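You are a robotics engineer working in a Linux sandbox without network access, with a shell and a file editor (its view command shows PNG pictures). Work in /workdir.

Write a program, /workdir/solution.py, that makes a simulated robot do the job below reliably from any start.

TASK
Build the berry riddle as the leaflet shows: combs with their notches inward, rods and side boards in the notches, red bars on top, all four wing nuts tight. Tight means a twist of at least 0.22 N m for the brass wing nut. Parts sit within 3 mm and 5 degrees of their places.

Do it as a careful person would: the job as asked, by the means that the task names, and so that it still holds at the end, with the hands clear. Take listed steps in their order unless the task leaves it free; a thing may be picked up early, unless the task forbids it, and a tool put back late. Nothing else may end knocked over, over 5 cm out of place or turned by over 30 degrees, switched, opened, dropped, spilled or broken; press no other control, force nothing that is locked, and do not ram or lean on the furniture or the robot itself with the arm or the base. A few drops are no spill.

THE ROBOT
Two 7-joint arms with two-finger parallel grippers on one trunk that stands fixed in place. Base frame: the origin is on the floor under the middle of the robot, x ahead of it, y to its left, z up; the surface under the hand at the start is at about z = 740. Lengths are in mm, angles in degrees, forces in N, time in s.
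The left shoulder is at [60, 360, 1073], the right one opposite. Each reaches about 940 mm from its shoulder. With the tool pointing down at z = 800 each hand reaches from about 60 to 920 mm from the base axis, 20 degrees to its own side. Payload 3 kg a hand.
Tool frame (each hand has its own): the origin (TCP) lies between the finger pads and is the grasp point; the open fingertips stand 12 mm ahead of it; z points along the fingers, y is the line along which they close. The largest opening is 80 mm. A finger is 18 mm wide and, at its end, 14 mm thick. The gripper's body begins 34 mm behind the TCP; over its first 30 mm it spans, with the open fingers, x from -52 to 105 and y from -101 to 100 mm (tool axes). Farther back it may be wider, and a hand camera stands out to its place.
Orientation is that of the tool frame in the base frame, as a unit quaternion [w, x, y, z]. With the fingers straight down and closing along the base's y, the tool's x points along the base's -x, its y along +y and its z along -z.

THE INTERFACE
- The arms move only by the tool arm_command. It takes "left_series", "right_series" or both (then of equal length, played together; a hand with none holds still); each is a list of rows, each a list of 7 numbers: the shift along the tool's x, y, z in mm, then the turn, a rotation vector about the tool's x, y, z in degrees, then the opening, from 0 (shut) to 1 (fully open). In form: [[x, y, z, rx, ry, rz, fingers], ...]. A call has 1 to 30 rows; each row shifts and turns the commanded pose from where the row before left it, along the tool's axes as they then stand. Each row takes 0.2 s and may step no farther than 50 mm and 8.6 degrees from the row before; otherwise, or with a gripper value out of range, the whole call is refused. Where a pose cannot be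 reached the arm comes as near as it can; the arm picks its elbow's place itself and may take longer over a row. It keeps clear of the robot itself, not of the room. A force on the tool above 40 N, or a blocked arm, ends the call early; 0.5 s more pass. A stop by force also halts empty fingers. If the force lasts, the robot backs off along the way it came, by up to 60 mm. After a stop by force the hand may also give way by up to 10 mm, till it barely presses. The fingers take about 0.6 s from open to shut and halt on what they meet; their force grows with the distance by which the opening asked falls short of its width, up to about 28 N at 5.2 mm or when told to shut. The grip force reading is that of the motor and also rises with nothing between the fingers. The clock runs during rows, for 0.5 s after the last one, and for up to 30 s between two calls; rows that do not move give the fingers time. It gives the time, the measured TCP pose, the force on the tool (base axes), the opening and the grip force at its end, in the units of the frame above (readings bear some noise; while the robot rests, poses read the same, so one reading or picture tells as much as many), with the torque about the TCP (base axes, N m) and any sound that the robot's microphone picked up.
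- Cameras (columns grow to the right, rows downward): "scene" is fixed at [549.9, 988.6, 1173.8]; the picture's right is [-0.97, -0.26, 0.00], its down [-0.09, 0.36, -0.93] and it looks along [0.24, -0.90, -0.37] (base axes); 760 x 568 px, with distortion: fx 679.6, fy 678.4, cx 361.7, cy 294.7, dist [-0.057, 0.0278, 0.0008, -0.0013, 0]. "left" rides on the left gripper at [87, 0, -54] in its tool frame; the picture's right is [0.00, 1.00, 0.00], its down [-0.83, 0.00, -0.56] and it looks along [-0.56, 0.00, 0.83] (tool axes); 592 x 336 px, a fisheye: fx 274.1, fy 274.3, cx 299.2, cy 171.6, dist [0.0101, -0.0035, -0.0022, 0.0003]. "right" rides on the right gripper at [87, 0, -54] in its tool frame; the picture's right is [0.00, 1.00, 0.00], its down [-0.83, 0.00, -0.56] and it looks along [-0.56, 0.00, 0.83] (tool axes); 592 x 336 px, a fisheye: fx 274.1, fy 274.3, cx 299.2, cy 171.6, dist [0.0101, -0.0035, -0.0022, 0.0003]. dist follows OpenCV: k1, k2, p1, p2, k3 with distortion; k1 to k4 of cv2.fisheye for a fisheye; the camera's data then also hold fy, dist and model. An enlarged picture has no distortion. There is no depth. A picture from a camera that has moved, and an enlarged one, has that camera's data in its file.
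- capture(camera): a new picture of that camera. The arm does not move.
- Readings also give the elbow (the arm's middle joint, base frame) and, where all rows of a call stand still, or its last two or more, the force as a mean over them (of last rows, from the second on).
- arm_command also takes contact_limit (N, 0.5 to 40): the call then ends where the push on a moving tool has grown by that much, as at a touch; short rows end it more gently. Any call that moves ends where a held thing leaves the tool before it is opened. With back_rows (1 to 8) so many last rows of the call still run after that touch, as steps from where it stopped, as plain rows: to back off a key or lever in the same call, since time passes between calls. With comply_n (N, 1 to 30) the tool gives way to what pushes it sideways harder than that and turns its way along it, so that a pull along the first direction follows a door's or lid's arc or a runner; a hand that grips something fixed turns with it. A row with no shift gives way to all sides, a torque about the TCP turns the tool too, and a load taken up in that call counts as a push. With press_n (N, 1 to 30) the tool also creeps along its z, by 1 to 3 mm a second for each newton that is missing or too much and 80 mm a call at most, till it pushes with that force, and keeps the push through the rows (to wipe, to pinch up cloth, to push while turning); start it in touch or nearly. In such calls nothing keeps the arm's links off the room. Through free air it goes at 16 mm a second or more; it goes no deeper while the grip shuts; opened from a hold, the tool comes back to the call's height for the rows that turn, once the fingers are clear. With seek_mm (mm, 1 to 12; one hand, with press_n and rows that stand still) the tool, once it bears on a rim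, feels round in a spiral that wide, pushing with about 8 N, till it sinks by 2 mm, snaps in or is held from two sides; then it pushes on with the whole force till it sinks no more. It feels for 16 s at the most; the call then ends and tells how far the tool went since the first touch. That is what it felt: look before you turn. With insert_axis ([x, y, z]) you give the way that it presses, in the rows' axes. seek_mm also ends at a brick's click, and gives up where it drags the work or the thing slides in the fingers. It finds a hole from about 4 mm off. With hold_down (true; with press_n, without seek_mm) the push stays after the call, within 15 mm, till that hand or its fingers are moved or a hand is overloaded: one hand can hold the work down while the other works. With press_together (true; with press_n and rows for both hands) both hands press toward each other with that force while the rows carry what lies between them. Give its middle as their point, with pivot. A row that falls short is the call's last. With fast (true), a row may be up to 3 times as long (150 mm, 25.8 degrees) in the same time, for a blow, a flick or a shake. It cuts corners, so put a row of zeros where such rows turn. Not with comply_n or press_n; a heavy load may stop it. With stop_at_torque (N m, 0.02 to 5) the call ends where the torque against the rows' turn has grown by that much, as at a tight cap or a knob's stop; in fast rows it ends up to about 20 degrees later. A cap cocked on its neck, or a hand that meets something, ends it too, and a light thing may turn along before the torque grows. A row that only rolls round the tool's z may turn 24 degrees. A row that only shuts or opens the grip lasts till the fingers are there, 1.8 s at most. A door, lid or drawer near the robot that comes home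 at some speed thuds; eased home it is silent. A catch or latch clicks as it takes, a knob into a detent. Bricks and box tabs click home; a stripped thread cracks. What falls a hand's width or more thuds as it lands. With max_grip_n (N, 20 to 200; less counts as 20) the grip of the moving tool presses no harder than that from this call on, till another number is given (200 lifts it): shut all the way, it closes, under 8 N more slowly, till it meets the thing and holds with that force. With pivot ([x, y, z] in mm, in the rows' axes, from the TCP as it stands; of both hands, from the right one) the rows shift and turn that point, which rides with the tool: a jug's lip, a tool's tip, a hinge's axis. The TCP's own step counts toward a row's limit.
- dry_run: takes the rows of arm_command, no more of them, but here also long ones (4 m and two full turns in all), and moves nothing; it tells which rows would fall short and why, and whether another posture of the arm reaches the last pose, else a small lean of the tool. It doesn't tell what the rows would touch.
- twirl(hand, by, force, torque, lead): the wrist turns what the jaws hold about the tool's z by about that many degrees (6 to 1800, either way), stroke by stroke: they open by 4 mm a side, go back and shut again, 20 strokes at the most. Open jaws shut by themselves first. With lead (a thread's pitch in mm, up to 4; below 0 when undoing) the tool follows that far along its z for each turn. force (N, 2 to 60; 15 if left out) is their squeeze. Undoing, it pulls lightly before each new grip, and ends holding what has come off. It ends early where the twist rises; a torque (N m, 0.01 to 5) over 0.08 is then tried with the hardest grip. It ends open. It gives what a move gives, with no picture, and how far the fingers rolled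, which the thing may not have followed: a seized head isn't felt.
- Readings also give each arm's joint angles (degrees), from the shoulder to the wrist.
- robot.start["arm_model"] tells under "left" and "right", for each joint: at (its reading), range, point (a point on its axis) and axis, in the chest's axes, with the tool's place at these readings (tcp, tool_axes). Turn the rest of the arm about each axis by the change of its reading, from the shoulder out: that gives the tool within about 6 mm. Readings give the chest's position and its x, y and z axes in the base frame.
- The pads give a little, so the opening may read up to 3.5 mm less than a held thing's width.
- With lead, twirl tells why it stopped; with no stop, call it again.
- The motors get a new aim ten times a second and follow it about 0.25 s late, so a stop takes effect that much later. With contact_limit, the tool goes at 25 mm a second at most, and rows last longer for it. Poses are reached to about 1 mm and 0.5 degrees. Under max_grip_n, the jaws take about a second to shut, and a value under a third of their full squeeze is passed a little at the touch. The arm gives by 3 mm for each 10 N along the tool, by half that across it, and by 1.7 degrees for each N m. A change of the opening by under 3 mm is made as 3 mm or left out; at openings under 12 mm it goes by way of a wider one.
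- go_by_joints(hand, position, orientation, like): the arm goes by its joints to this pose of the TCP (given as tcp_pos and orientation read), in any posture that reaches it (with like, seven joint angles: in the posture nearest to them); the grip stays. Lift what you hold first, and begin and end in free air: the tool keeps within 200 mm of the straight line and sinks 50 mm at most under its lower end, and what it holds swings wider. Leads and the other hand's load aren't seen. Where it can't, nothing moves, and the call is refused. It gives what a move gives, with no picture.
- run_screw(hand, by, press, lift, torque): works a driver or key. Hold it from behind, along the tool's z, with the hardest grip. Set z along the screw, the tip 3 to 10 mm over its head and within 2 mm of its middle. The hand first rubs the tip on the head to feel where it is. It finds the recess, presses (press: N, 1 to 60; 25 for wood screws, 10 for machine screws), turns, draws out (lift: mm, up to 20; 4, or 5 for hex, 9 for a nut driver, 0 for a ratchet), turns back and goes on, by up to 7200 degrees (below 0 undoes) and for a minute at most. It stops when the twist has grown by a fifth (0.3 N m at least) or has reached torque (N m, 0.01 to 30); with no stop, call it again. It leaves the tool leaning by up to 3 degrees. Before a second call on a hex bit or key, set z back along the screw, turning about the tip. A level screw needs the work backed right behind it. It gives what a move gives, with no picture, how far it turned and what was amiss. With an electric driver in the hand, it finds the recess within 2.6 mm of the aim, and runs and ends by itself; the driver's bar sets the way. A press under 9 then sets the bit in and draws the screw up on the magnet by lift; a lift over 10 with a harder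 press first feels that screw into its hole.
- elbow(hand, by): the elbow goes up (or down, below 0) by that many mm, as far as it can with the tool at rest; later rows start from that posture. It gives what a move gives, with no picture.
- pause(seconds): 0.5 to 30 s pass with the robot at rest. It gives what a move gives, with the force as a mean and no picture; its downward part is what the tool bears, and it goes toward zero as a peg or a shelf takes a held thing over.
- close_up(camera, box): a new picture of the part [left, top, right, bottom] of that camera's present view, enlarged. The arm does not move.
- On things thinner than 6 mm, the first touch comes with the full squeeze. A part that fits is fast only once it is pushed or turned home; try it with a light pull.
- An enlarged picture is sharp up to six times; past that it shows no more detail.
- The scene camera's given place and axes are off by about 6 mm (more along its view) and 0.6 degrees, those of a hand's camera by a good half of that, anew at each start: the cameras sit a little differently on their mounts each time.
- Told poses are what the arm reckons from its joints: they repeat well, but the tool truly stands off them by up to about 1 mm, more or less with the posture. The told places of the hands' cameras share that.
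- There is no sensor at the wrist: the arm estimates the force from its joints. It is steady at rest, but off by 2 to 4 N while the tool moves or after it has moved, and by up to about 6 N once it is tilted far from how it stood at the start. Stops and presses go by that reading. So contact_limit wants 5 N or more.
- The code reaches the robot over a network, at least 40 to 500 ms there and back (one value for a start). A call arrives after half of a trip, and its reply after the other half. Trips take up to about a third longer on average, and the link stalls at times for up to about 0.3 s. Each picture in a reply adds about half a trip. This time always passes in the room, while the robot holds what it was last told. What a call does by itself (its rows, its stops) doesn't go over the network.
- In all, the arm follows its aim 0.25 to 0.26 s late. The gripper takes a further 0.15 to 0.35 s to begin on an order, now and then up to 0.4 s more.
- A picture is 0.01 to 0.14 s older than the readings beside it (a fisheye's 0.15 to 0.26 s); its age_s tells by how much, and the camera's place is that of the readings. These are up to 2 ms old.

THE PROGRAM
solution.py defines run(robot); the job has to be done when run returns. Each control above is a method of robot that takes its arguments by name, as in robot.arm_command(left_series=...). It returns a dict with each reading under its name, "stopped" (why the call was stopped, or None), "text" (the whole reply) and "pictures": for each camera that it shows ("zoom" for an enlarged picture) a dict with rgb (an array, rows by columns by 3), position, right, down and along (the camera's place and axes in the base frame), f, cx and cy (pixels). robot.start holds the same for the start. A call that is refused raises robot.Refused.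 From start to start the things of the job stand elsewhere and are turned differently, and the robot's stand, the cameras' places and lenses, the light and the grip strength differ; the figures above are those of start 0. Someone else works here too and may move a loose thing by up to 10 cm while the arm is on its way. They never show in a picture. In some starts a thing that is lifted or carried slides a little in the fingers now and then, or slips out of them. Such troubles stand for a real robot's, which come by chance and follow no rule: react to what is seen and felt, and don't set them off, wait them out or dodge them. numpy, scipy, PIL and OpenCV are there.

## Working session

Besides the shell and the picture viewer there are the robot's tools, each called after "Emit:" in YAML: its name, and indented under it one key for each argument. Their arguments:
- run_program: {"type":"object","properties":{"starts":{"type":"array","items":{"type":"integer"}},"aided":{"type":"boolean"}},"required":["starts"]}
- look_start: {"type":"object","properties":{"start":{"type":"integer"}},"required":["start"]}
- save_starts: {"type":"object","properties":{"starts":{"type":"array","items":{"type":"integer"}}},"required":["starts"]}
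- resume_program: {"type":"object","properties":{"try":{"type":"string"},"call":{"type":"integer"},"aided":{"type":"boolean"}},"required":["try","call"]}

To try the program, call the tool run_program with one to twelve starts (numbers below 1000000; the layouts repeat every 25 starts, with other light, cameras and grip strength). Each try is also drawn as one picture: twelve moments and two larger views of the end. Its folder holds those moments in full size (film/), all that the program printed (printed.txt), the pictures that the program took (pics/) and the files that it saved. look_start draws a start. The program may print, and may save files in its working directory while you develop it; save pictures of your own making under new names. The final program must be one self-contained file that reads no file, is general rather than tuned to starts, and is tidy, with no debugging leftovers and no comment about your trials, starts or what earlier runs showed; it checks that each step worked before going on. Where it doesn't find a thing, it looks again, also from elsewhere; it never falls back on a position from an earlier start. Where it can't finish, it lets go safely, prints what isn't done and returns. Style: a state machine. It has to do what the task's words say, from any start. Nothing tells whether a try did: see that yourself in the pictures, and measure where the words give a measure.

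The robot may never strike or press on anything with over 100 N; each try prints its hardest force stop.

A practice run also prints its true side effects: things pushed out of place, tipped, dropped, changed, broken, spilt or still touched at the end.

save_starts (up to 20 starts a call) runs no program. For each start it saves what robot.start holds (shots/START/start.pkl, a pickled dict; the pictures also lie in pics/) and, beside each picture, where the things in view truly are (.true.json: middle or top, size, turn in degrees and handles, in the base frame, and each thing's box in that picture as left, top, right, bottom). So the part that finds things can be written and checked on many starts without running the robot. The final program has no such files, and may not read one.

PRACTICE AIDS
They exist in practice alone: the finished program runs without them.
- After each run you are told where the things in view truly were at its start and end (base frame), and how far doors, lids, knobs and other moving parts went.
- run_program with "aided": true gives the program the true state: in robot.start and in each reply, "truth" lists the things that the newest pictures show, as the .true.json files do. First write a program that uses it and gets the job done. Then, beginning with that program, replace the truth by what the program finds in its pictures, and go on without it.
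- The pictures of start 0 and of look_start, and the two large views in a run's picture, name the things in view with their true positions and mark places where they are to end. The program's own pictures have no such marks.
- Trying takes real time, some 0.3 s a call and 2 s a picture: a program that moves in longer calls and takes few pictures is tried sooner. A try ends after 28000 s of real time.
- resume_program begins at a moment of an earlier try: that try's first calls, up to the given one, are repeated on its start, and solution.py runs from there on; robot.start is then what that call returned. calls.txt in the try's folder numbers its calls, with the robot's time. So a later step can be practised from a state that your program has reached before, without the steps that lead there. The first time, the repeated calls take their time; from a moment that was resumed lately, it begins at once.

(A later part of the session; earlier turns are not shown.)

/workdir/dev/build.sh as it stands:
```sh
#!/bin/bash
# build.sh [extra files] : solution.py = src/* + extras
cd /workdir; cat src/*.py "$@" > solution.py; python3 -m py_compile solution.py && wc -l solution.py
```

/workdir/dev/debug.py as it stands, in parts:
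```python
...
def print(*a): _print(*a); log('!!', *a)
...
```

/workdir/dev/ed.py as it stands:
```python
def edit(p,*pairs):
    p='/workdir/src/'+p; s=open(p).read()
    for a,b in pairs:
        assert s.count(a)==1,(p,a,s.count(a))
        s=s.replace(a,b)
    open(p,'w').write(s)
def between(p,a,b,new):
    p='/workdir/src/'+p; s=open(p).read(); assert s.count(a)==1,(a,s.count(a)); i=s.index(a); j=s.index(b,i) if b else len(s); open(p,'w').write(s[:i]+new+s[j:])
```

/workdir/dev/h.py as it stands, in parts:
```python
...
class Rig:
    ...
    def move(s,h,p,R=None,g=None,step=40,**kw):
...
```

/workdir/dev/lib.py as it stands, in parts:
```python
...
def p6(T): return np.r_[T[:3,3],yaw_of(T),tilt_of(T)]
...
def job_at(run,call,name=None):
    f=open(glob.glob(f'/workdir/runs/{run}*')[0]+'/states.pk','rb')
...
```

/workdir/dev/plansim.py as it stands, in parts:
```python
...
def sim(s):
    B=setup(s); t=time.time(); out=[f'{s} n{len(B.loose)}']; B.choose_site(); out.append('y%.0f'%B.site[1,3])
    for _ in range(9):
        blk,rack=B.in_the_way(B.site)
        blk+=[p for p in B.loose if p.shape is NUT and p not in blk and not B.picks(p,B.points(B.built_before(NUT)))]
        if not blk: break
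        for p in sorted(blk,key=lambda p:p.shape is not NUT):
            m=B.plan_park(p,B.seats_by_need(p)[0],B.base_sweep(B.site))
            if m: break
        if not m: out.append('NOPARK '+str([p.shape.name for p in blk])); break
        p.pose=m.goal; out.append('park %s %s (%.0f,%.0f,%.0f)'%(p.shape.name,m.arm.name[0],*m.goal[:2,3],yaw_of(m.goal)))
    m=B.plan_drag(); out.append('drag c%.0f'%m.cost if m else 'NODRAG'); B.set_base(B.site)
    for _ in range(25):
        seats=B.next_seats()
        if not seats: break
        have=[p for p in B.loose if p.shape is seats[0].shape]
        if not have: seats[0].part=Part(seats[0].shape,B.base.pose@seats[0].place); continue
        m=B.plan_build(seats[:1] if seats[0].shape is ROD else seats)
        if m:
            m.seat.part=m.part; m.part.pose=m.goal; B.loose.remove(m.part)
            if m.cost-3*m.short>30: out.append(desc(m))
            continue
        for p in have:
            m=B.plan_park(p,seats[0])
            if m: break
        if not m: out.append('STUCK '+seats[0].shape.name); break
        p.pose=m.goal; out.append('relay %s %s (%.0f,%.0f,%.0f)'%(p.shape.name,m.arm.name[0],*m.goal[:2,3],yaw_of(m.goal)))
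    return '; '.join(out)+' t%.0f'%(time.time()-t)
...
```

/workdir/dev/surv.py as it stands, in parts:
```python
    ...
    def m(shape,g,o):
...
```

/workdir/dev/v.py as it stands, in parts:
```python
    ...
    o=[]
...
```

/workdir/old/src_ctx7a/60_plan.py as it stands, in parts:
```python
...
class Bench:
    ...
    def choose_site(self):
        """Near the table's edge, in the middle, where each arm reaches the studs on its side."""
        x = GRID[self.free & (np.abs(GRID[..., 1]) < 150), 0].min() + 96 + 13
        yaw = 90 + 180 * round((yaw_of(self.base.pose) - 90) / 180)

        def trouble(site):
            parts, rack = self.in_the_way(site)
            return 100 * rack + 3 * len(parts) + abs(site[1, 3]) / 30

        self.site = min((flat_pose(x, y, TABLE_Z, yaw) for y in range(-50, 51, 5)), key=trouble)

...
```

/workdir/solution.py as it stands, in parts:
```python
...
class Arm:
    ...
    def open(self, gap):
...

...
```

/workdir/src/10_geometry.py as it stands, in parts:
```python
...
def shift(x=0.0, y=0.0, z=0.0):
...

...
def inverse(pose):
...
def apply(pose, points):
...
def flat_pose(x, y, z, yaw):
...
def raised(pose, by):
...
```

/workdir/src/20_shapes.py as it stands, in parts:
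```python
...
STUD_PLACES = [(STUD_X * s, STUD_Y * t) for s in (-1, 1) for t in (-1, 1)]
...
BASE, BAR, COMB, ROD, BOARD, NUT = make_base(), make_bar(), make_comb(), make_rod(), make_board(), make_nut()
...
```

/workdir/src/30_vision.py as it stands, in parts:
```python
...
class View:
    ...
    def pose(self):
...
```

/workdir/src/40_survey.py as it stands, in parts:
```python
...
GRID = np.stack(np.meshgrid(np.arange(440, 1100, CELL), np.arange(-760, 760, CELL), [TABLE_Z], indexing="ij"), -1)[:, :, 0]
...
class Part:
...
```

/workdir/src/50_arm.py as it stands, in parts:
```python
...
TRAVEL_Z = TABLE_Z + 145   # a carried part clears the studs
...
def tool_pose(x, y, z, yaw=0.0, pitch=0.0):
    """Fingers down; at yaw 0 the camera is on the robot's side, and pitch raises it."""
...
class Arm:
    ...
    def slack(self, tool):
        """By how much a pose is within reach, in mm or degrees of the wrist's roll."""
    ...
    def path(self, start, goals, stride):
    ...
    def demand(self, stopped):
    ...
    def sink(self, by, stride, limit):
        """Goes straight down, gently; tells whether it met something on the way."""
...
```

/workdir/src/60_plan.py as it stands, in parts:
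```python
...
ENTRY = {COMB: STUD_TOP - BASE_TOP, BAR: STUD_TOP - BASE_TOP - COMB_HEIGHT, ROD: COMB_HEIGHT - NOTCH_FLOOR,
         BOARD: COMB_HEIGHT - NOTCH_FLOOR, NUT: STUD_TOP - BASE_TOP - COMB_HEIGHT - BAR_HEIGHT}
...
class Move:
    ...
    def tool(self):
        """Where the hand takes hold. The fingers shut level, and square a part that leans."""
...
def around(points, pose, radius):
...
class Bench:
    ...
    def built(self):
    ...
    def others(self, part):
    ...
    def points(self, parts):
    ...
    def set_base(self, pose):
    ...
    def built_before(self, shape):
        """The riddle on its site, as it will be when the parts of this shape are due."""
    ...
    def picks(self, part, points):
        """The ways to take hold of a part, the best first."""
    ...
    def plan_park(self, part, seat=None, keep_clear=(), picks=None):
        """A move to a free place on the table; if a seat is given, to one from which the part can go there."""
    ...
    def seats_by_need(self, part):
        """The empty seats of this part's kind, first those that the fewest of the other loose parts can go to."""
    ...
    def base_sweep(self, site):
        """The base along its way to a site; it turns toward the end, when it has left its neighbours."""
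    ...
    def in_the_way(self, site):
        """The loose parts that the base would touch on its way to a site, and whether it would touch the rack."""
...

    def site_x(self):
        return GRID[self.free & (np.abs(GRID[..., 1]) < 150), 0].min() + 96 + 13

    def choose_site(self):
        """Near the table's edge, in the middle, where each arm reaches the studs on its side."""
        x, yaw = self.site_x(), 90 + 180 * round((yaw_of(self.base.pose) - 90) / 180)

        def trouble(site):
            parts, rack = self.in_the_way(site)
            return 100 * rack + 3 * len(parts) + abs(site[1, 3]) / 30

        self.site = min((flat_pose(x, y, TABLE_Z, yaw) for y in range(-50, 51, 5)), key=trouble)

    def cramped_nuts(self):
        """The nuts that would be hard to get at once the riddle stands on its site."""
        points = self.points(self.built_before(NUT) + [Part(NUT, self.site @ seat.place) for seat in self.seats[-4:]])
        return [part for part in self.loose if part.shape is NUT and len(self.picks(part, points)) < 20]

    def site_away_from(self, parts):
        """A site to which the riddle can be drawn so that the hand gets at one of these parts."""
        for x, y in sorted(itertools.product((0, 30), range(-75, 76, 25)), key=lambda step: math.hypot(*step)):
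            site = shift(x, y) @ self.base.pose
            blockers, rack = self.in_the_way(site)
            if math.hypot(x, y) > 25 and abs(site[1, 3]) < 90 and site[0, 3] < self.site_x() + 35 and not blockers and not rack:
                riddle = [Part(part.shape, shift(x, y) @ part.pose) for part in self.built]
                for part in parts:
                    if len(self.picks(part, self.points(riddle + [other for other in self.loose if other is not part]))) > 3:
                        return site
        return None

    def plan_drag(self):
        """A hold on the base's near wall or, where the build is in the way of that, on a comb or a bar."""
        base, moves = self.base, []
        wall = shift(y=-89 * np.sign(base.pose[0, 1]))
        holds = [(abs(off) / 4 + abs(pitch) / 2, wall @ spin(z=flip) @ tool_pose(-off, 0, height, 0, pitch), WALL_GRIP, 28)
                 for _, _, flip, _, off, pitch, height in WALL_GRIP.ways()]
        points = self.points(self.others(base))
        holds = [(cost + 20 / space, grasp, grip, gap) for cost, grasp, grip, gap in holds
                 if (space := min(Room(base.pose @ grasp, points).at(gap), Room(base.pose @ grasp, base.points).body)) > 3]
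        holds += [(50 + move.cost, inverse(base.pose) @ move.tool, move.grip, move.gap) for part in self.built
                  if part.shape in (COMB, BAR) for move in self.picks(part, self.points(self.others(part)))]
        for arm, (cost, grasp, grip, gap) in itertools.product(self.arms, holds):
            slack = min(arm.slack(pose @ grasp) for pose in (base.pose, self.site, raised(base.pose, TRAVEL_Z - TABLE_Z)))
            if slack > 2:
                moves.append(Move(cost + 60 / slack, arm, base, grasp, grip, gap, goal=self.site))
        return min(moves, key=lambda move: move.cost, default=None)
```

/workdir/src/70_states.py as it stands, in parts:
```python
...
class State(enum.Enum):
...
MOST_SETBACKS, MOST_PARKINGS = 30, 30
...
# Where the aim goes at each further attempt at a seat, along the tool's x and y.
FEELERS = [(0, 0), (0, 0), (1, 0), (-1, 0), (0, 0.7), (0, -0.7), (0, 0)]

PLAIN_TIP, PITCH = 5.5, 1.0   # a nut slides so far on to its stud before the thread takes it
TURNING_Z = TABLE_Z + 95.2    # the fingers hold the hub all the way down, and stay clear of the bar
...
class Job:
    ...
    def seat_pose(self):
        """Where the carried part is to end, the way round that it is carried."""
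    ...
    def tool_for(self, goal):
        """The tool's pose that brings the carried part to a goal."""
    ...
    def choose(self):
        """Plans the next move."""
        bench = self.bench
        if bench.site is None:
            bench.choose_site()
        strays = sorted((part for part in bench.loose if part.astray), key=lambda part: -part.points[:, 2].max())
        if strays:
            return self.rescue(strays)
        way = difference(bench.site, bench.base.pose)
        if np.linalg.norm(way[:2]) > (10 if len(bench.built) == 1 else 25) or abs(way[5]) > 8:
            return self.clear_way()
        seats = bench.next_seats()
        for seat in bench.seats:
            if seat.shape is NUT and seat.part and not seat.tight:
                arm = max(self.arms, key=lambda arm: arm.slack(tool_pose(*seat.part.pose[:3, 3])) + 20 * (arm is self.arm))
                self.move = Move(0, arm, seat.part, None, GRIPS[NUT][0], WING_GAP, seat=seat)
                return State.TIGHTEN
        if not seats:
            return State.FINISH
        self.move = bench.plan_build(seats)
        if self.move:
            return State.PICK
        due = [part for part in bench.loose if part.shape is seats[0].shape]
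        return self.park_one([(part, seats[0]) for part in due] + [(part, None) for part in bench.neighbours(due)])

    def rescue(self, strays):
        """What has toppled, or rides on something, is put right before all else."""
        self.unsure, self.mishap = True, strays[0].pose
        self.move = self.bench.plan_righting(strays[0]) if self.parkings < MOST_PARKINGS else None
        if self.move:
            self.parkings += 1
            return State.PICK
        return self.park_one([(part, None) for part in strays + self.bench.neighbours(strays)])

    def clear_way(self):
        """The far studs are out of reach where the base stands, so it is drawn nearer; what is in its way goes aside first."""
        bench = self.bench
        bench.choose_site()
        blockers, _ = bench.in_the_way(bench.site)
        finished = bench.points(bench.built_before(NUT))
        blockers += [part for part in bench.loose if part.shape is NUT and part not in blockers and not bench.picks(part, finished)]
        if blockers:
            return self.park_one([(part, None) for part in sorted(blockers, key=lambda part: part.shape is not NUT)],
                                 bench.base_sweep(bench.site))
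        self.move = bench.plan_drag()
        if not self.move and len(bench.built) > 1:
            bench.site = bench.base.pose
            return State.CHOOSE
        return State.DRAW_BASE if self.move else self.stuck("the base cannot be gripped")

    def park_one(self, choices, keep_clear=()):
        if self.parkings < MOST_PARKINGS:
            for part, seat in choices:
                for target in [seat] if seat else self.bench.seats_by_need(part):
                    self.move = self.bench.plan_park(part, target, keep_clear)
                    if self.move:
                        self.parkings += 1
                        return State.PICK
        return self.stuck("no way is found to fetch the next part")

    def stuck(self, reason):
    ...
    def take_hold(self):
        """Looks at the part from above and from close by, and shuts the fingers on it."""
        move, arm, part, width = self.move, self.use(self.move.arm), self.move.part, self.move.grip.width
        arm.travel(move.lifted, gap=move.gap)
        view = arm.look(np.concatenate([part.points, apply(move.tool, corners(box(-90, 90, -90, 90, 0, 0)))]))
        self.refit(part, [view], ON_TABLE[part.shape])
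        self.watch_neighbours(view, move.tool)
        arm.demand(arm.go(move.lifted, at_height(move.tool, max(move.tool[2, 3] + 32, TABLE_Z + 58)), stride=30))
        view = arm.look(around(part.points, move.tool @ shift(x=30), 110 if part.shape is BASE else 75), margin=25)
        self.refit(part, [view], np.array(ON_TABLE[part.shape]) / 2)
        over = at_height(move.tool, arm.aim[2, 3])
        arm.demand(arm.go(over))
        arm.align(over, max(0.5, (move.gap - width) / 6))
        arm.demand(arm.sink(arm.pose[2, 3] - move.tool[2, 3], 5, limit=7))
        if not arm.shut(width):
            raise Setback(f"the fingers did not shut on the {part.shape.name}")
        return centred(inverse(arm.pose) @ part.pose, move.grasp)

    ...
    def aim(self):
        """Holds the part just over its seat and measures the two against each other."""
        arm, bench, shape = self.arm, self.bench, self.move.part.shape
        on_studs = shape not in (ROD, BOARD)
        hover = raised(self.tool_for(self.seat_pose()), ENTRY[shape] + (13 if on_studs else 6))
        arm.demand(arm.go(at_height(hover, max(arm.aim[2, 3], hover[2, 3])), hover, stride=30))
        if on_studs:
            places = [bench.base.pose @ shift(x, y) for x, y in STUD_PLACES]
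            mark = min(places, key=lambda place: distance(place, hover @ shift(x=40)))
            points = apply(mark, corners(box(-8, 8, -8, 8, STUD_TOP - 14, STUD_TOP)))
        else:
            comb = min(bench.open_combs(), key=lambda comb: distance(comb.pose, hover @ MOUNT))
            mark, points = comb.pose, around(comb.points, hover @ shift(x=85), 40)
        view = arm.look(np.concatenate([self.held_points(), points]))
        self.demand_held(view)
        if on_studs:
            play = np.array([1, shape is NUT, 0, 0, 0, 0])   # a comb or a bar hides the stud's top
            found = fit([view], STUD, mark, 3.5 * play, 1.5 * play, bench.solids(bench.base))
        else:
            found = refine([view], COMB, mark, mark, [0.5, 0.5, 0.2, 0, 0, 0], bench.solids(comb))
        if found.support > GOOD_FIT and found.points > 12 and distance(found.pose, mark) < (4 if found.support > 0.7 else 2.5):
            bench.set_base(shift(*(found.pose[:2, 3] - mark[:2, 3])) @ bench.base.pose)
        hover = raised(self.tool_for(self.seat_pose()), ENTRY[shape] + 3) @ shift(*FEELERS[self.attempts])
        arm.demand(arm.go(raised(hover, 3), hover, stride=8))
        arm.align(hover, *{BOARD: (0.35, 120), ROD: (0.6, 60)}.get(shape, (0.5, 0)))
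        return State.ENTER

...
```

```bash
cd /workdir && python3 - <<'E'
import sys; sys.path.insert(0,'dev')
from ed import *
edit('60_plan.py',
('''        """A site to which the riddle can be drawn so that the hand gets at one of these parts."""
''','''        """A site to which the riddle can be drawn so that the hand gets at one of these parts."""
        parts = [part for part in parts if len(self.picks(part, self.points(self.others(part)))) < 4]
'''),
('''if other is not part]))) > 3:''','''if other is not part]))) > 8:'''))
edit('70_states.py',
('''        finished = bench.points(bench.built_before(NUT))
        blockers += [part for part in bench.loose if part.shape is NUT and part not in blockers and not bench.picks(part, finished)]
        if blockers:
            return self.park_one([(part, None) for part in sorted(blockers, key=lambda part: part.shape is not NUT)],
                                 bench.base_sweep(bench.site))
''','''        aside = [(part, None) for part in dict.fromkeys(bench.cramped_nuts() + blockers)]
        if self.plan_parking(aside, bench.base_sweep(bench.site)):
            return State.PICK
        if blockers:
            return self.stuck("the base's way cannot be cleared")
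'''),
('''    def park_one(self, choices, keep_clear=()):
        if self.parkings < MOST_PARKINGS:
            for part, seat in choices:
                for target in [seat] if seat else self.bench.seats_by_need(part):
                    self.move = self.bench.plan_park(part, target, keep_clear)
                    if self.move:
                        self.parkings += 1
                        return State.PICK
        return self.stuck("no way is found to fetch the next part")
''','''    def plan_parking(self, choices, keep_clear=()):
        """Takes up the first of these parts that can be moved to where it serves its seat; tells whether there is one."""
        for part, seat in choices if self.parkings < MOST_PARKINGS else []:
            for target in [seat] if seat else self.bench.seats_by_need(part):
                self.move = self.bench.plan_park(part, target, keep_clear)
                if self.move:
                    self.parkings += 1
                    return True
        return False

    def make_room(self, choices):
        """Moves one of these parts, or else the riddle away from it."""
        bench = self.bench
        if self.plan_parking(choices):
            return State.PICK
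        site = bench.site_away_from([part for part, _ in choices]) if self.parkings < MOST_PARKINGS else None
        self.move = site is not None and bench.plan_drag(site)
        if not self.move:
            return self.stuck("no way is found to fetch the next part")
        bench.site, self.parkings = site, self.parkings + 1
        return State.DRAW_BASE
'''),
('''        return self.park_one([(part, seats[0]) for part in due]''','''        return self.make_room([(part, seats[0]) for part in due]'''),
('''        return self.park_one([(part, None) for part in strays''','''        return self.make_room([(part, None) for part in strays'''),
('''        self.move = bench.plan_drag()
''','''        self.move = bench.plan_drag(bench.site)
'''),
('''        arm.demand(arm.sink(arm.pose[2, 3] - move.tool[2, 3], 5, limit=7))
''','''        stopped = arm.sink(arm.pose[2, 3] - move.tool[2, 3], 5, limit=7)
        if arm.pose[2, 3] > move.tool[2, 3] + 2:
            arm.demand(stopped)
'''),
('''FEELERS = [(0, 0), (0, 0), (1, 0), (-1, 0), (0, 0.7), (0, -0.7), (0, 0)]
''','''FEELERS = [(0, 0), (0, 0), (1, 0), (-1, 0), (0, 0.7), (0, -0.7), (0, 0)]
NUT_FEELERS = [(0.4, 0), (1.1, 0), (-0.4, 0), (-1.2, 0), (0.4, 0.8), (0.4, -0.8), (1.9, 0)]
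'''),
('''        hover = raised(self.tool_for(self.seat_pose()), ENTRY[shape] + 3) @ shift(*FEELERS[self.attempts])
''','''        feeler = (NUT_FEELERS if shape is NUT else FEELERS)[self.attempts]
        hover = raised(self.tool_for(self.seat_pose()), ENTRY[shape] + 3) @ shift(*feeler)
'''))
edit('60_plan.py',
('''    def plan_drag(self):''','''    def plan_drag(self, site):'''),
('''for pose in (base.pose, self.site, raised''','''for pose in (base.pose, site, raised'''),
('''gap, goal=self.site))''','''gap, goal=site))'''))
E
sed -i 's/blk+=\[p for p in B.loose if p.shape is NUT.*/blk=list(dict.fromkeys(B.cramped_nuts()+blk))/; s/B.plan_drag()/B.plan_drag(B.site)/' dev/plansim.py
cat > /tmp/t1.py <<'E'
from lib import *
import time
for call in (408,437,656,709):
    j=job_at('032_start65',call,'CHOOSE'); t=time.time()
    s=j.choose(); m=j.move
    print(call,s,m and (m.arm.name,m.part.shape.name,p6(m.part.pose),p6(m.goal),m.cost,inverse(m.grasp)[:3,3]),time.time()-t)
j=job_at('032_start65',656,'CHOOSE'); b=j.bench
b.loose[0].pose=flat_pose(640,-143,740,35); t=time.time()
s=j.choose(); m=j.move
print(s,m and (m.arm.name,m.part.shape.name,p6(m.part.pose),p6(m.goal),m.cost,p6(m.tool)),time.time()-t)
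E
./py /tmp/t1.py; cat dev/surv.py; ./py dev/surv.py 032_start62 156
```

```text
408 State.PICK ('right', 'bar', array([ 628.46, -195.46,  740.  ,  143.85,    0.  ]), array([681.49, 116.  , 792.08,  -0.25,   0.  ]), np.float64(52.453709913558704), array([-46.9 ,   0.  ,  29.96])) 0.19774627685546875
437 State.PICK ('right', 'nut', array([ 610.22, -250.3 ,  740.  ,   12.5 ,    0.  ]), array([ 597.47, -119.3 ,  818.07,   29.77,    0.  ]), np.float64(14.96913959836722), array([ 0. ,  0. , 13.6])) 0.598395586013794
no way is found to fetch the next part
656 State.RECOVER False 0.6891252994537354
no way is found to fetch the next part
709 State.FINISH False 0.654780387878418
no way is found to fetch the next part
State.RECOVER False 0.6901838779449463
# surv.py RUN call... : replays SURVEY states (call = the state's call number)
from lib import *
import sys,time
run=sys.argv[1]; V=views(run)
for c in map(int,sys.argv[2:]):
    j=job_at(run,c,'SURVEY'); vs=[v for v in V.values() if v.call>c][:4]
    for v in vs: v.corrections=j.arms[0].corrections
    earlier=j.bench.loose; j.bench.loose=[]; S=Survey(vs); t=time.time(); M=S.match; sc={}
    def m(shape,g,o):
        r=M(shape,g,o); sc[id(r[1].pose)]=(r[0],r[1].support,r[1]); return r
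    S.match=m; r=S.find(j.bench.missing(),j.bench.built,earlier); j.bench.loose=r
    T=[t for t in vs[-1].truth or []]+[t for t in vs[0].truth or []]
    def err(p):
        c=apply(p.pose,p.shape.spine[10]); return min([np.linalg.norm(c[:2]-t['centre'][:2]) for v in vs for t in v.truth or [] if NAMES.get(t['name']) is p.shape],default=-1)
    print(c,'v',vs[0].n,'%.0fs'%(time.time()-t),'missing',{k.name:v for k,v in j.bench.missing().items()},'; '.join('%s %.0f %.0f %.0f t%.0f s%.2f e%.0f'%(p.shape.name,*p.pose[:3,3],tilt_of(p.pose),sc.get(id(p.pose),[-1])[0],err(p)) for p in r if p.astray or err(p)>4 and p.shape is not NUT or sc.get(id(p.pose),[-1])[0]<0.65))
156 v 52 14s missing {} 
```

```bash
cd /workdir && cat > /tmp/t1.py <<'E'
from lib import *
import time
j=job_at('032_start65',656,'CHOOSE'); b=j.bench; p=b.loose[0]
print(len(b.picks(p,b.points(b.others(p)))), b.site_x(), p6(b.base.pose))
for x,y in ((0,25),(0,50),(0,75),(30,0),(30,25),(30,50)):
    site=shift(x,y)@b.base.pose
    riddle=[Part(q.shape,shift(x,y)@q.pose) for q in b.built]
    print(x,y,b.in_the_way(site),len(b.picks(p,b.points(riddle))), b.plan_drag(site) and b.plan_drag(site).cost)
print(b.fixed[b.fixed[:,2]<760][:,:2].min(0), around(b.fixed,b.base.pose,175)[:,:2].min(0))
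E
./py /tmp/t1.py
```

```text
0 679.0 [680.15  -1.61 740.    89.94   0.  ]
0 25 ([], np.False_) 5 59.68754054393637
0 50 ([], np.True_) 9 59.68754054393637
0 75 ([], np.True_) 21 59.68754054393637
30 0 ([], np.False_) 0 59.68754054393637
30 25 ([], np.False_) 8 59.68754054393637
30 50 ([], np.True_) 15 59.68754054393637
[ 682. -132.] [682. 162.]
```

```bash
cd /workdir && python3 - <<'E'
import sys; sys.path.insert(0,'dev')
from ed import *
between('60_plan.py','    def site_away_from(self, parts):','    def plan_drag(self, site):','''    def site_away_from(self, parts):
        """The site near by that best lets the hand get at one of these parts, which lie too close to the riddle."""
        def room(part, step):
            riddle = [Part(built.shape, step @ built.pose) for built in self.built]
            return len(self.picks(part, self.points(riddle + [other for other in self.loose if other is not part])))

        parts, options = [part for part in parts if room(part, shift()) < 3], []
        for x, y in itertools.product((0, 30), range(-60, 61, 12)):
            site = shift(x, y) @ self.base.pose
            if abs(site[1, 3]) < 80 and site[0, 3] < self.site_x() + 35 and not any(self.in_the_way(site)):
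                options += [(min(room(part, shift(x, y)), 20) - x / 3 - abs(y) / 20, site) for part in parts]
        worth, site = max(options, key=lambda option: option[0], default=(0, None))
        return site if worth > 0 else None

''')
edit('60_plan.py',('''            if abs(site[1, 3]) < 80 and site''','''            if math.hypot(x, y) > 10 and abs(site[1, 3]) < 80 and site'''))
E
cat > /tmp/t1.py <<'E'
from lib import *
import time
for pose in (None,flat_pose(640,-143,740,35),flat_pose(740,-146,740,90),flat_pose(620,145,740,10),flat_pose(790,-100,740,10),flat_pose(790,0,740,60),flat_pose(680,-141,740,0)):
    j=job_at('032_start65',656,'CHOOSE'); b=j.bench
    if pose is not None: b.loose[0].pose=pose
    for k in range(3):
        t=time.time(); s=j.choose(); m=j.move
        print(p6(b.loose[0].pose),s,m and (m.arm.name,m.part.shape.name,p6(m.goal),round(m.cost),p6(m.tool)),round(time.time()-t))
        if s is not State.DRAW_BASE: break
        b.set_base(b.site)
    print()
E
./py /tmp/t1.py; (./py dev/plansim.py 0 1 2 3 4 5 6 7 8 9 10 11 12 > /tmp/p1.txt & ./py dev/plansim.py 13 14 15 16 17 18 19 20 21 22 23 24 > /tmp/p2.txt; wait); cat /tmp/p1.txt /tmp/p2.txt | cut -c1-260
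```

```text
[ 621.95 -153.68  740.    -13.28    0.  ] State.DRAW_BASE ('left', 'base', array([680.15,  22.39, 740.  ,  89.94,   0.  ]), 60, array([645.51, 117.74, 809.  , 179.91, 180.  ])) 2
[ 621.95 -153.68  740.    -13.28    0.  ] State.PICK ('right', 'nut', array([ 640., -172.,  740.,   30.,    0.]), 47, array([ 621.48, -155.69,  759.14, -103.28,  165.  ])) 3

no way is found to fetch the next part
[ 640. -143.  740.   35.    0.] State.RECOVER False 1

[ 740. -146.  740.   90.    0.] State.DRAW_BASE ('left', 'base', array([680.15,  22.39, 740.  ,  89.94,   0.  ]), 60, array([645.51, 117.74, 809.  , 179.91, 180.  ])) 2
[ 740. -146.  740.   90.    0.] State.PICK ('right', 'nut', array([ 640., -160.,  740.,   60.,    0.]), 67, array([ 740.  , -148.07,  757.64,  -90.  ,  165.  ])) 2

[620. 145. 740.  10.   0.] State.DRAW_BASE ('right', 'base', array([680.15, -49.61, 740.  ,  89.94,   0.  ]), 60, array([ 645.43, -120.67,  809.  ,  179.82,  180.  ])) 3
[620. 145. 740.  10.   0.] State.PICK ('left', 'nut', array([740., 140., 740.,  30.,   0.]), 43, array([620., 145., 758.,  87., 180.])) 3

no way is found to fetch the next part
[ 790. -100.  740.   10.    0.] State.RECOVER False 0

no way is found to fetch the next part
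[790.   0. 740.  60.   0.] State.RECOVER False 1

[ 680. -141.  740.    0.    0.] State.DRAW_BASE ('left', 'base', array([680.15,  22.39, 740.  ,  89.94,   0.  ]), 60, array([645.51, 117.74, 809.  , 179.91, 180.  ])) 2
[ 680. -141.  740.    0.    0.] State.PICK ('right', 'nut', array([ 640., -172.,  740.,   30.,    0.]), 72, array([ 681.25, -146.41,  758.74,  103.  ,  136.  ])) 2

0 n15; y0; nut r (610,-208,60); bd r (720,-328,180); bd l (600,296,-90); drag c4 t6
1 n15; y0; nut r (610,200,90); bd r (720,-352,180); bd r (730,-484,180); drag c4 t6
2 n15; y0; nut r (600,-220,-60); bd r (720,-340,180); bd l (600,296,-90); drag c5 t5
3 n15; y0; nut r (620,-196,30); nut r (600,-220,60); bd r (700,-280,-90); bd l (610,284,-90); drag c15 t11
4 n15; y0; nut r (600,-220,60); bd r (670,-292,-90); bd l (600,296,-90); drag c4; relay bar r (840,-328,90) t5
5 n15; y0; nut r (610,-208,30); bd r (680,-292,-90); bd l (600,296,-90); drag c7 t6
6 n15; y0; nut r (650,-184,60); nut r (640,-208,90); nut r (610,-172,60); nut r (600,-196,30); bd r (680,-292,-90); bd l (600,296,-90); drag c7; nut:r o1 p-10 g12 c30 t8
7 n15; y0; nut r (620,-196,30); nut r (600,-220,60); bd r (730,-424,180); bd l (600,296,-90); drag c5 t7
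8 n15; y0; nut r (610,-208,60); bd r (730,-388,180); bd r (730,-436,180); drag c4; comb:r o-34 p0 g4 c36 t5
9 n15; y0; nut r (610,176,120); nut l (600,200,60); bd r (610,-304,-90); bd r (660,-424,-90); drag c3 t5
10 n15; y0; nut r (620,-184,60); nut r (610,-208,60); bd r (650,-316,-90); bd r (810,-328,180); drag c4 t6
11 n15; y0; nut r (650,-208,30); nut r (660,-232,0); nut r (610,-196,60); bd l (600,296,-90); bd r (670,-412,-90); drag c4; nut:r o2 p-15 g12 c36 t9
12 n15; y0; nut r (590,-172,60); nut r (620,-172,60); nut r (600,-196,60); nut r (660,-244,0); bd r (720,-340,180); bd r (730,-448,180); drag c4 t10
13 n15; y0; nut r (650,-220,90); nut r (610,-184,30); nut r (600,-208,60); bd l (600,296,-90); bd r (680,-292,-90); drag c8 t9
14 n15; y0; nut r (600,-220,-60); bd r (670,-352,-90); bd l (600,296,-90); drag c6 t5
15 n15; y0; nut r (620,-184,30); nut r (610,-208,60); bd r (710,-328,180); bd r (730,-472,180); drag c4 t7
16 n15; y0; nut r (620,-184,30); nut r (610,176,120); nut l (600,200,60); bd r (660,-292,-90); bd r (730,-460,180); drag c4 t14
17 n15; y0; nut r (620,-184,30); nut r (610,-208,60); bd r (660,-304,-90); bd l (600,296,-90); drag c4 t7
18 n15; y0; bd l (600,296,-90); bd r (690,-388,-90); drag c6 t3
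19 n15; y0; nut r (620,-184,30); nut r (610,-208,60); bd r (680,-292,-90); bd l (600,296,-90); drag c5; comb:r o-36 p12 g6 c35; bar:r o42 p12 g12 c45 t8
20 n15; y0; nut r (610,-184,30); nut r (600,-208,60); bd r (720,-340,180); bd r (730,-448,180); drag c4 t6
21 n15; y0; nut r (610,-184,60); nut r (600,-208,60); bd r (720,-340,180); bd l (610,296,-90); drag c8 t7
22 n15; y0; bd r (730,-424,180); bd r (730,-472,180); drag c4; nut:r o-1 p12 g12 c33 t3
23 n15; y0; nut r (610,-208,60); bd r (660,-304,-90); bd l (600,296,-90); drag c4 t4
24 n15; y0; nut r (660,-208,30); nut r (670,-232,0); nut r (620,-184,30); nut r (610,-208,60); bd l (600,296,-90); bd r (680,-412,-90); drag c5; nut:r o2 p-15 g12 c36 t10
```

```bash
cd /workdir && python3 - <<'E'
import sys; sys.path.insert(0,'dev')
from ed import *
edit('60_plan.py',
('''        for x, y in itertools.product((0, 30), range(-60, 61, 12)):
            site = shift(x, y) @ self.base.pose
            if math.hypot(x, y) > 10 and abs(site[1, 3]) < 80 and site[0, 3] < self.site_x() + 35 and not any(self.in_the_way(site)):
''','''        for x, y in itertools.product((0, 30), [side * by for side in (-1, 1) for by in (12, 24, 40, 60, 100, 150, 200)]):
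            site = shift(x, y) @ self.base.pose
            tools = [tool_pose(*apply(site, (*stud, 0))[:2], TRAVEL_Z) for stud in STUD_PLACES]
            if all(any(arm.slack(tool) > 15 for arm in self.arms) for tool in tools) and not any(self.in_the_way(site)):
'''),
('abs(y) / 20, site)','abs(y) / 40, site)'),
('len(self.picks(part, points)) < 20]','len(self.picks(part, points)) < 8]'),
('''    def site_x(self):
        return GRID[self.free & (np.abs(GRID[..., 1]) < 150), 0].min() + 96 + 13

''',''),
('''        x, yaw = self.site_x(), 90''','''        x = GRID[self.free & (np.abs(GRID[..., 1]) < 150), 0].min() + 96 + 13
        yaw = 90'''))
E
./py /tmp/t1.py; (./py dev/plansim.py 0 1 2 3 4 5 6 7 8 9 10 11 12 > /tmp/p1.txt & ./py dev/plansim.py 13 14 15 16 17 18 19 20 21 22 23 24 > /tmp/p2.txt; wait); cat /tmp/p1.txt /tmp/p2.txt | cut -c1-200 | sed -E 's/bd [rl] \([^)]*\); //g'
```

```text
[ 621.95 -153.68  740.    -13.28    0.  ] State.DRAW_BASE ('left', 'base', array([680.15,  22.39, 740.  ,  89.94,   0.  ]), 60, array([645.51, 117.74, 809.  , 179.91, 180.  ])) 2
[ 621.95 -153.68  740.    -13.28    0.  ] State.PICK ('right', 'nut', array([ 640., -172.,  740.,   30.,    0.]), 47, array([ 621.48, -155.69,  759.14, -103.28,  165.  ])) 2

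[ 640. -143.  740.   35.    0.] State.DRAW_BASE ('left', 'base', array([680.15,  22.39, 740.  ,  89.94,   0.  ]), 60, array([645.51, 117.74, 809.  , 179.91, 180.  ])) 2
[ 640. -143.  740.   35.    0.] State.PICK ('right', 'nut', array([ 640., -172.,  740.,   30.,    0.]), 70, array([ 642.08, -148.15,  758.74,  112.  ,  136.  ])) 2

[ 740. -146.  740.   90.    0.] State.DRAW_BASE ('left', 'base', array([680.15,  22.39, 740.  ,  89.94,   0.  ]), 60, array([645.51, 117.74, 809.  , 179.91, 180.  ])) 2
[ 740. -146.  740.   90.    0.] State.PICK ('right', 'nut', array([ 640., -160.,  740.,   60.,    0.]), 67, array([ 740.  , -148.07,  757.64,  -90.  ,  165.  ])) 2

[620. 145. 740.  10.   0.] State.DRAW_BASE ('right', 'base', array([ 680.15, -101.61,  740.  ,   89.94,    0.  ]), 60, array([ 645.43, -120.67,  809.  ,  179.82,  180.  ])) 2
[620. 145. 740.  10.   0.] State.PICK ('left', 'nut', array([763.28,  16.3 , 818.  ,  -0.06,   0.  ]), 17, array([ 620. ,  145. ,  753.6, -170. ,  180. ])) 0

no way is found to fetch the next part
[ 790. -100.  740.   10.    0.] State.RECOVER False 0

no way is found to fetch the next part
[790.   0. 740.  60.   0.] State.RECOVER False 1

[ 680. -141.  740.    0.    0.] State.DRAW_BASE ('left', 'base', array([680.15,  22.39, 740.  ,  89.94,   0.  ]), 60, array([645.51, 117.74, 809.  , 179.91, 180.  ])) 2
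[ 680. -141.  740.    0.    0.] State.PICK ('right', 'nut', array([ 640., -172.,  740.,   30.,    0.]), 72, array([ 681.25, -146.41,  758.74,  103.  ,  136.  ])) 2

0 n15; y0; nut r (610,-208,60); drag c4 t4
1 n15; y0; drag c4; relay nut r (620,-196,30); nut:r o1 p-10 g12 c32 t5
2 n15; y0; drag c5; nut:r o2 p-15 g12 c49 t3
3 n15; y0; nut r (620,-196,30); drag c15; nut:r o2 p-15 g12 c34 t7
4 n15; y0; nut r (600,-220,60); drag c4; relay bar r (840,-328,90) t5
5 n15; y0; drag c7; nut:r o1 p-10 g12 c30 t3
6 n15; y0; drag c7; nut:r o1 p-10 g12 c31; relay nut r (720,-184,-30); nut:r o2 p-15 g12 c42 t5
7 n15; y0; drag c5; relay nut r (710,-196,-30); nut:r o2 p-15 g12 c34 t5
8 n15; y0; nut r (610,-208,60); drag c4; comb:r o-34 p0 g4 c36 t5
9 n15; y0; drag c3; relay nut r (680,-220,30); nut:r o1 p-10 g12 c30 t6
10 n15; y0; drag c4; relay nut r (650,-196,-60) t4
11 n15; y0; nut r (620,-196,30); drag c4; nut:r o1 p-10 g12 c32; nut:r o2 p-15 g12 c34 t5
12 n15; y0; nut r (590,-172,60); drag c4; nut:r o2 p-15 g12 c37; nut:r o2 p-15 g12 c37 t5
13 n15; y0; nut r (650,-220,90); nut r (610,-184,30); drag c8; nut:r o2 p-15 g12 c33 t6
14 n15; y0; drag c6; relay nut r (660,-196,-60) t4
15 n15; y0; nut r (620,-184,30); drag c4; relay nut r (650,-184,90) t6
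16 n15; y0; drag c4; relay nut r (620,-184,30); nut:r o2 p-15 g12 c37 t5
17 n15; y0; drag c4; relay nut r (620,-184,30); nut:r o2 p-15 g12 c37 t5
18 n15; y0; drag c6 t3
19 n15; y0; drag c5; comb:r o-36 p12 g6 c35; bar:r o42 p12 g12 c45 t3
20 n15; y0; drag c4; relay nut r (670,-208,30); nut:r o2 p-15 g12 c35 t5
21 n15; y0; drag c8; relay nut r (610,-184,30); nut:r o2 p-15 g12 c33 t6
22 n15; y0; drag c4; nut:r o-1 p12 g12 c33 t3
23 n15; y0; drag c4; nut:r o1 p-10 g12 c31 t3
24 n15; y0; nut r (680,-244,0); drag c5; relay nut r (610,-184,30); nut:r o2 p-15 g12 c33 t6
```

```bash
cd /workdir && cat > /tmp/t3.py <<'E'
from lib import *
import time
for pose in (flat_pose(790,0,740,60),flat_pose(800,-60,740,20),flat_pose(795,90,740,90),flat_pose(830,0,740,0),flat_pose(860,20,740,45)):
    j=job_at('032_start65',656,'CHOOSE'); b=j.bench; p=b.loose[0]; p.pose=pose
    print(p6(pose),len(b.picks(p,b.points(b.others(p)))),len(b.picks(p,b.fixed)),[a.slack(tool_pose(*pose[:2,3],754)) for a in j.arms])
    for k in range(3):
        t=time.time(); s=j.choose(); m=j.move
        print('   ',s,m and (m.arm.name,m.part.shape.name,p6(m.goal),round(m.cost),p6(m.tool)),round(time.time()-t))
        if s is not State.DRAW_BASE: break
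        b.set_base(b.site)
E
./py /tmp/t3.py
```

```text
[790.   0. 740.  60.   0.] 0 37 [np.float64(-15.221392347031042), np.float64(-15.248315605307994)]
no way is found to fetch the next part
    State.RECOVER False 1
[800. -60. 740.  20.   0.] 0 32 [np.float64(-51.74840974892459), np.float64(0.006949106897195634)]
no way is found to fetch the next part
    State.RECOVER False 1
[795.  90. 740.  90.   0.] 0 49 [np.float64(15.315416877607845), np.float64(-62.592722622688484)]
    State.DRAW_BASE ('right', 'base', array([ 680.15, -151.61,  740.  ,   89.94,    0.  ]), 60, array([ 645.43, -120.67,  809.  ,  179.82,  180.  ])) 2
    State.PICK ('left', 'nut', array([780.,  68., 740.,  60.,   0.]), 15, array([795. ,  90. , 753.6,  90. , 180. ])) 1
[830.   0. 740.   0.   0.] 0 16 [np.float64(-50.879453904286834), np.float64(-50.90659496679439)]
no way is found to fetch the next part
    State.RECOVER False 0
[860.  20. 740.  45.   0.] 0 2 [np.float64(-69.93385760022034), np.float64(-86.20791762750196)]
no way is found to fetch the next part
    State.RECOVER False 0
```

```bash
cd /workdir && sed -i 's/for by in (12, 24, 40, 60, 100, 150, 200)/for by in (12, 24, 40, 60, 100, 150, 200, 260)/' src/60_plan.py && ./py /tmp/t3.py | grep -v "^no way" | cut -c1-150; dev/build.sh dev/debug.py dev/chaos.py && python3 -c "import ast;ast.parse(open('solution.py').read())"
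```

```text
[790.   0. 740.  60.   0.] 0 37 [np.float64(-15.221392347031042), np.float64(-15.248315605307994)]
    State.DRAW_BASE ('right', 'base', array([ 680.15, -261.61,  740.  ,   89.94,    0.  ]), 60, array([ 645.43, -120.67,  809.  ,  179.82,  180.  ])) 
    State.PICK ('right', 'nut', array([ 763.28, -143.7 ,  818.  ,   89.94,    0.  ]), 26, array([ 789.31,   -1.2 ,  754.46, -120.  ,  170.  ])) 0
[800. -60. 740.  20.   0.] 0 32 [np.float64(-51.74840974892459), np.float64(0.006949106897195634)]
    State.RECOVER False 1
[795.  90. 740.  90.   0.] 0 49 [np.float64(15.315416877607845), np.float64(-62.592722622688484)]
    State.DRAW_BASE ('right', 'base', array([ 680.15, -151.61,  740.  ,   89.94,    0.  ]), 60, array([ 645.43, -120.67,  809.  ,  179.82,  180.  ])) 
    State.PICK ('left', 'nut', array([780.,  68., 740.,  60.,   0.]), 15, array([795. ,  90. , 753.6,  90. , 180. ])) 1
[830.   0. 740.   0.   0.] 0 16 [np.float64(-50.879453904286834), np.float64(-50.90659496679439)]
    State.DRAW_BASE ('right', 'base', array([ 680.15, -261.61,  740.  ,   89.94,    0.  ]), 60, array([ 645.43, -120.67,  809.  ,  179.82,  180.  ])) 
    State.PICK ('right', 'nut', array([790., -52., 740., -60.,   0.]), 38, array([826.  ,   0.  , 754.97,  -0.  , 150.  ])) 1
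[860.  20. 740.  45.   0.] 0 2 [np.float64(-69.93385760022034), np.float64(-86.20791762750196)]
    State.RECOVER False 1
2444 solution.py
```

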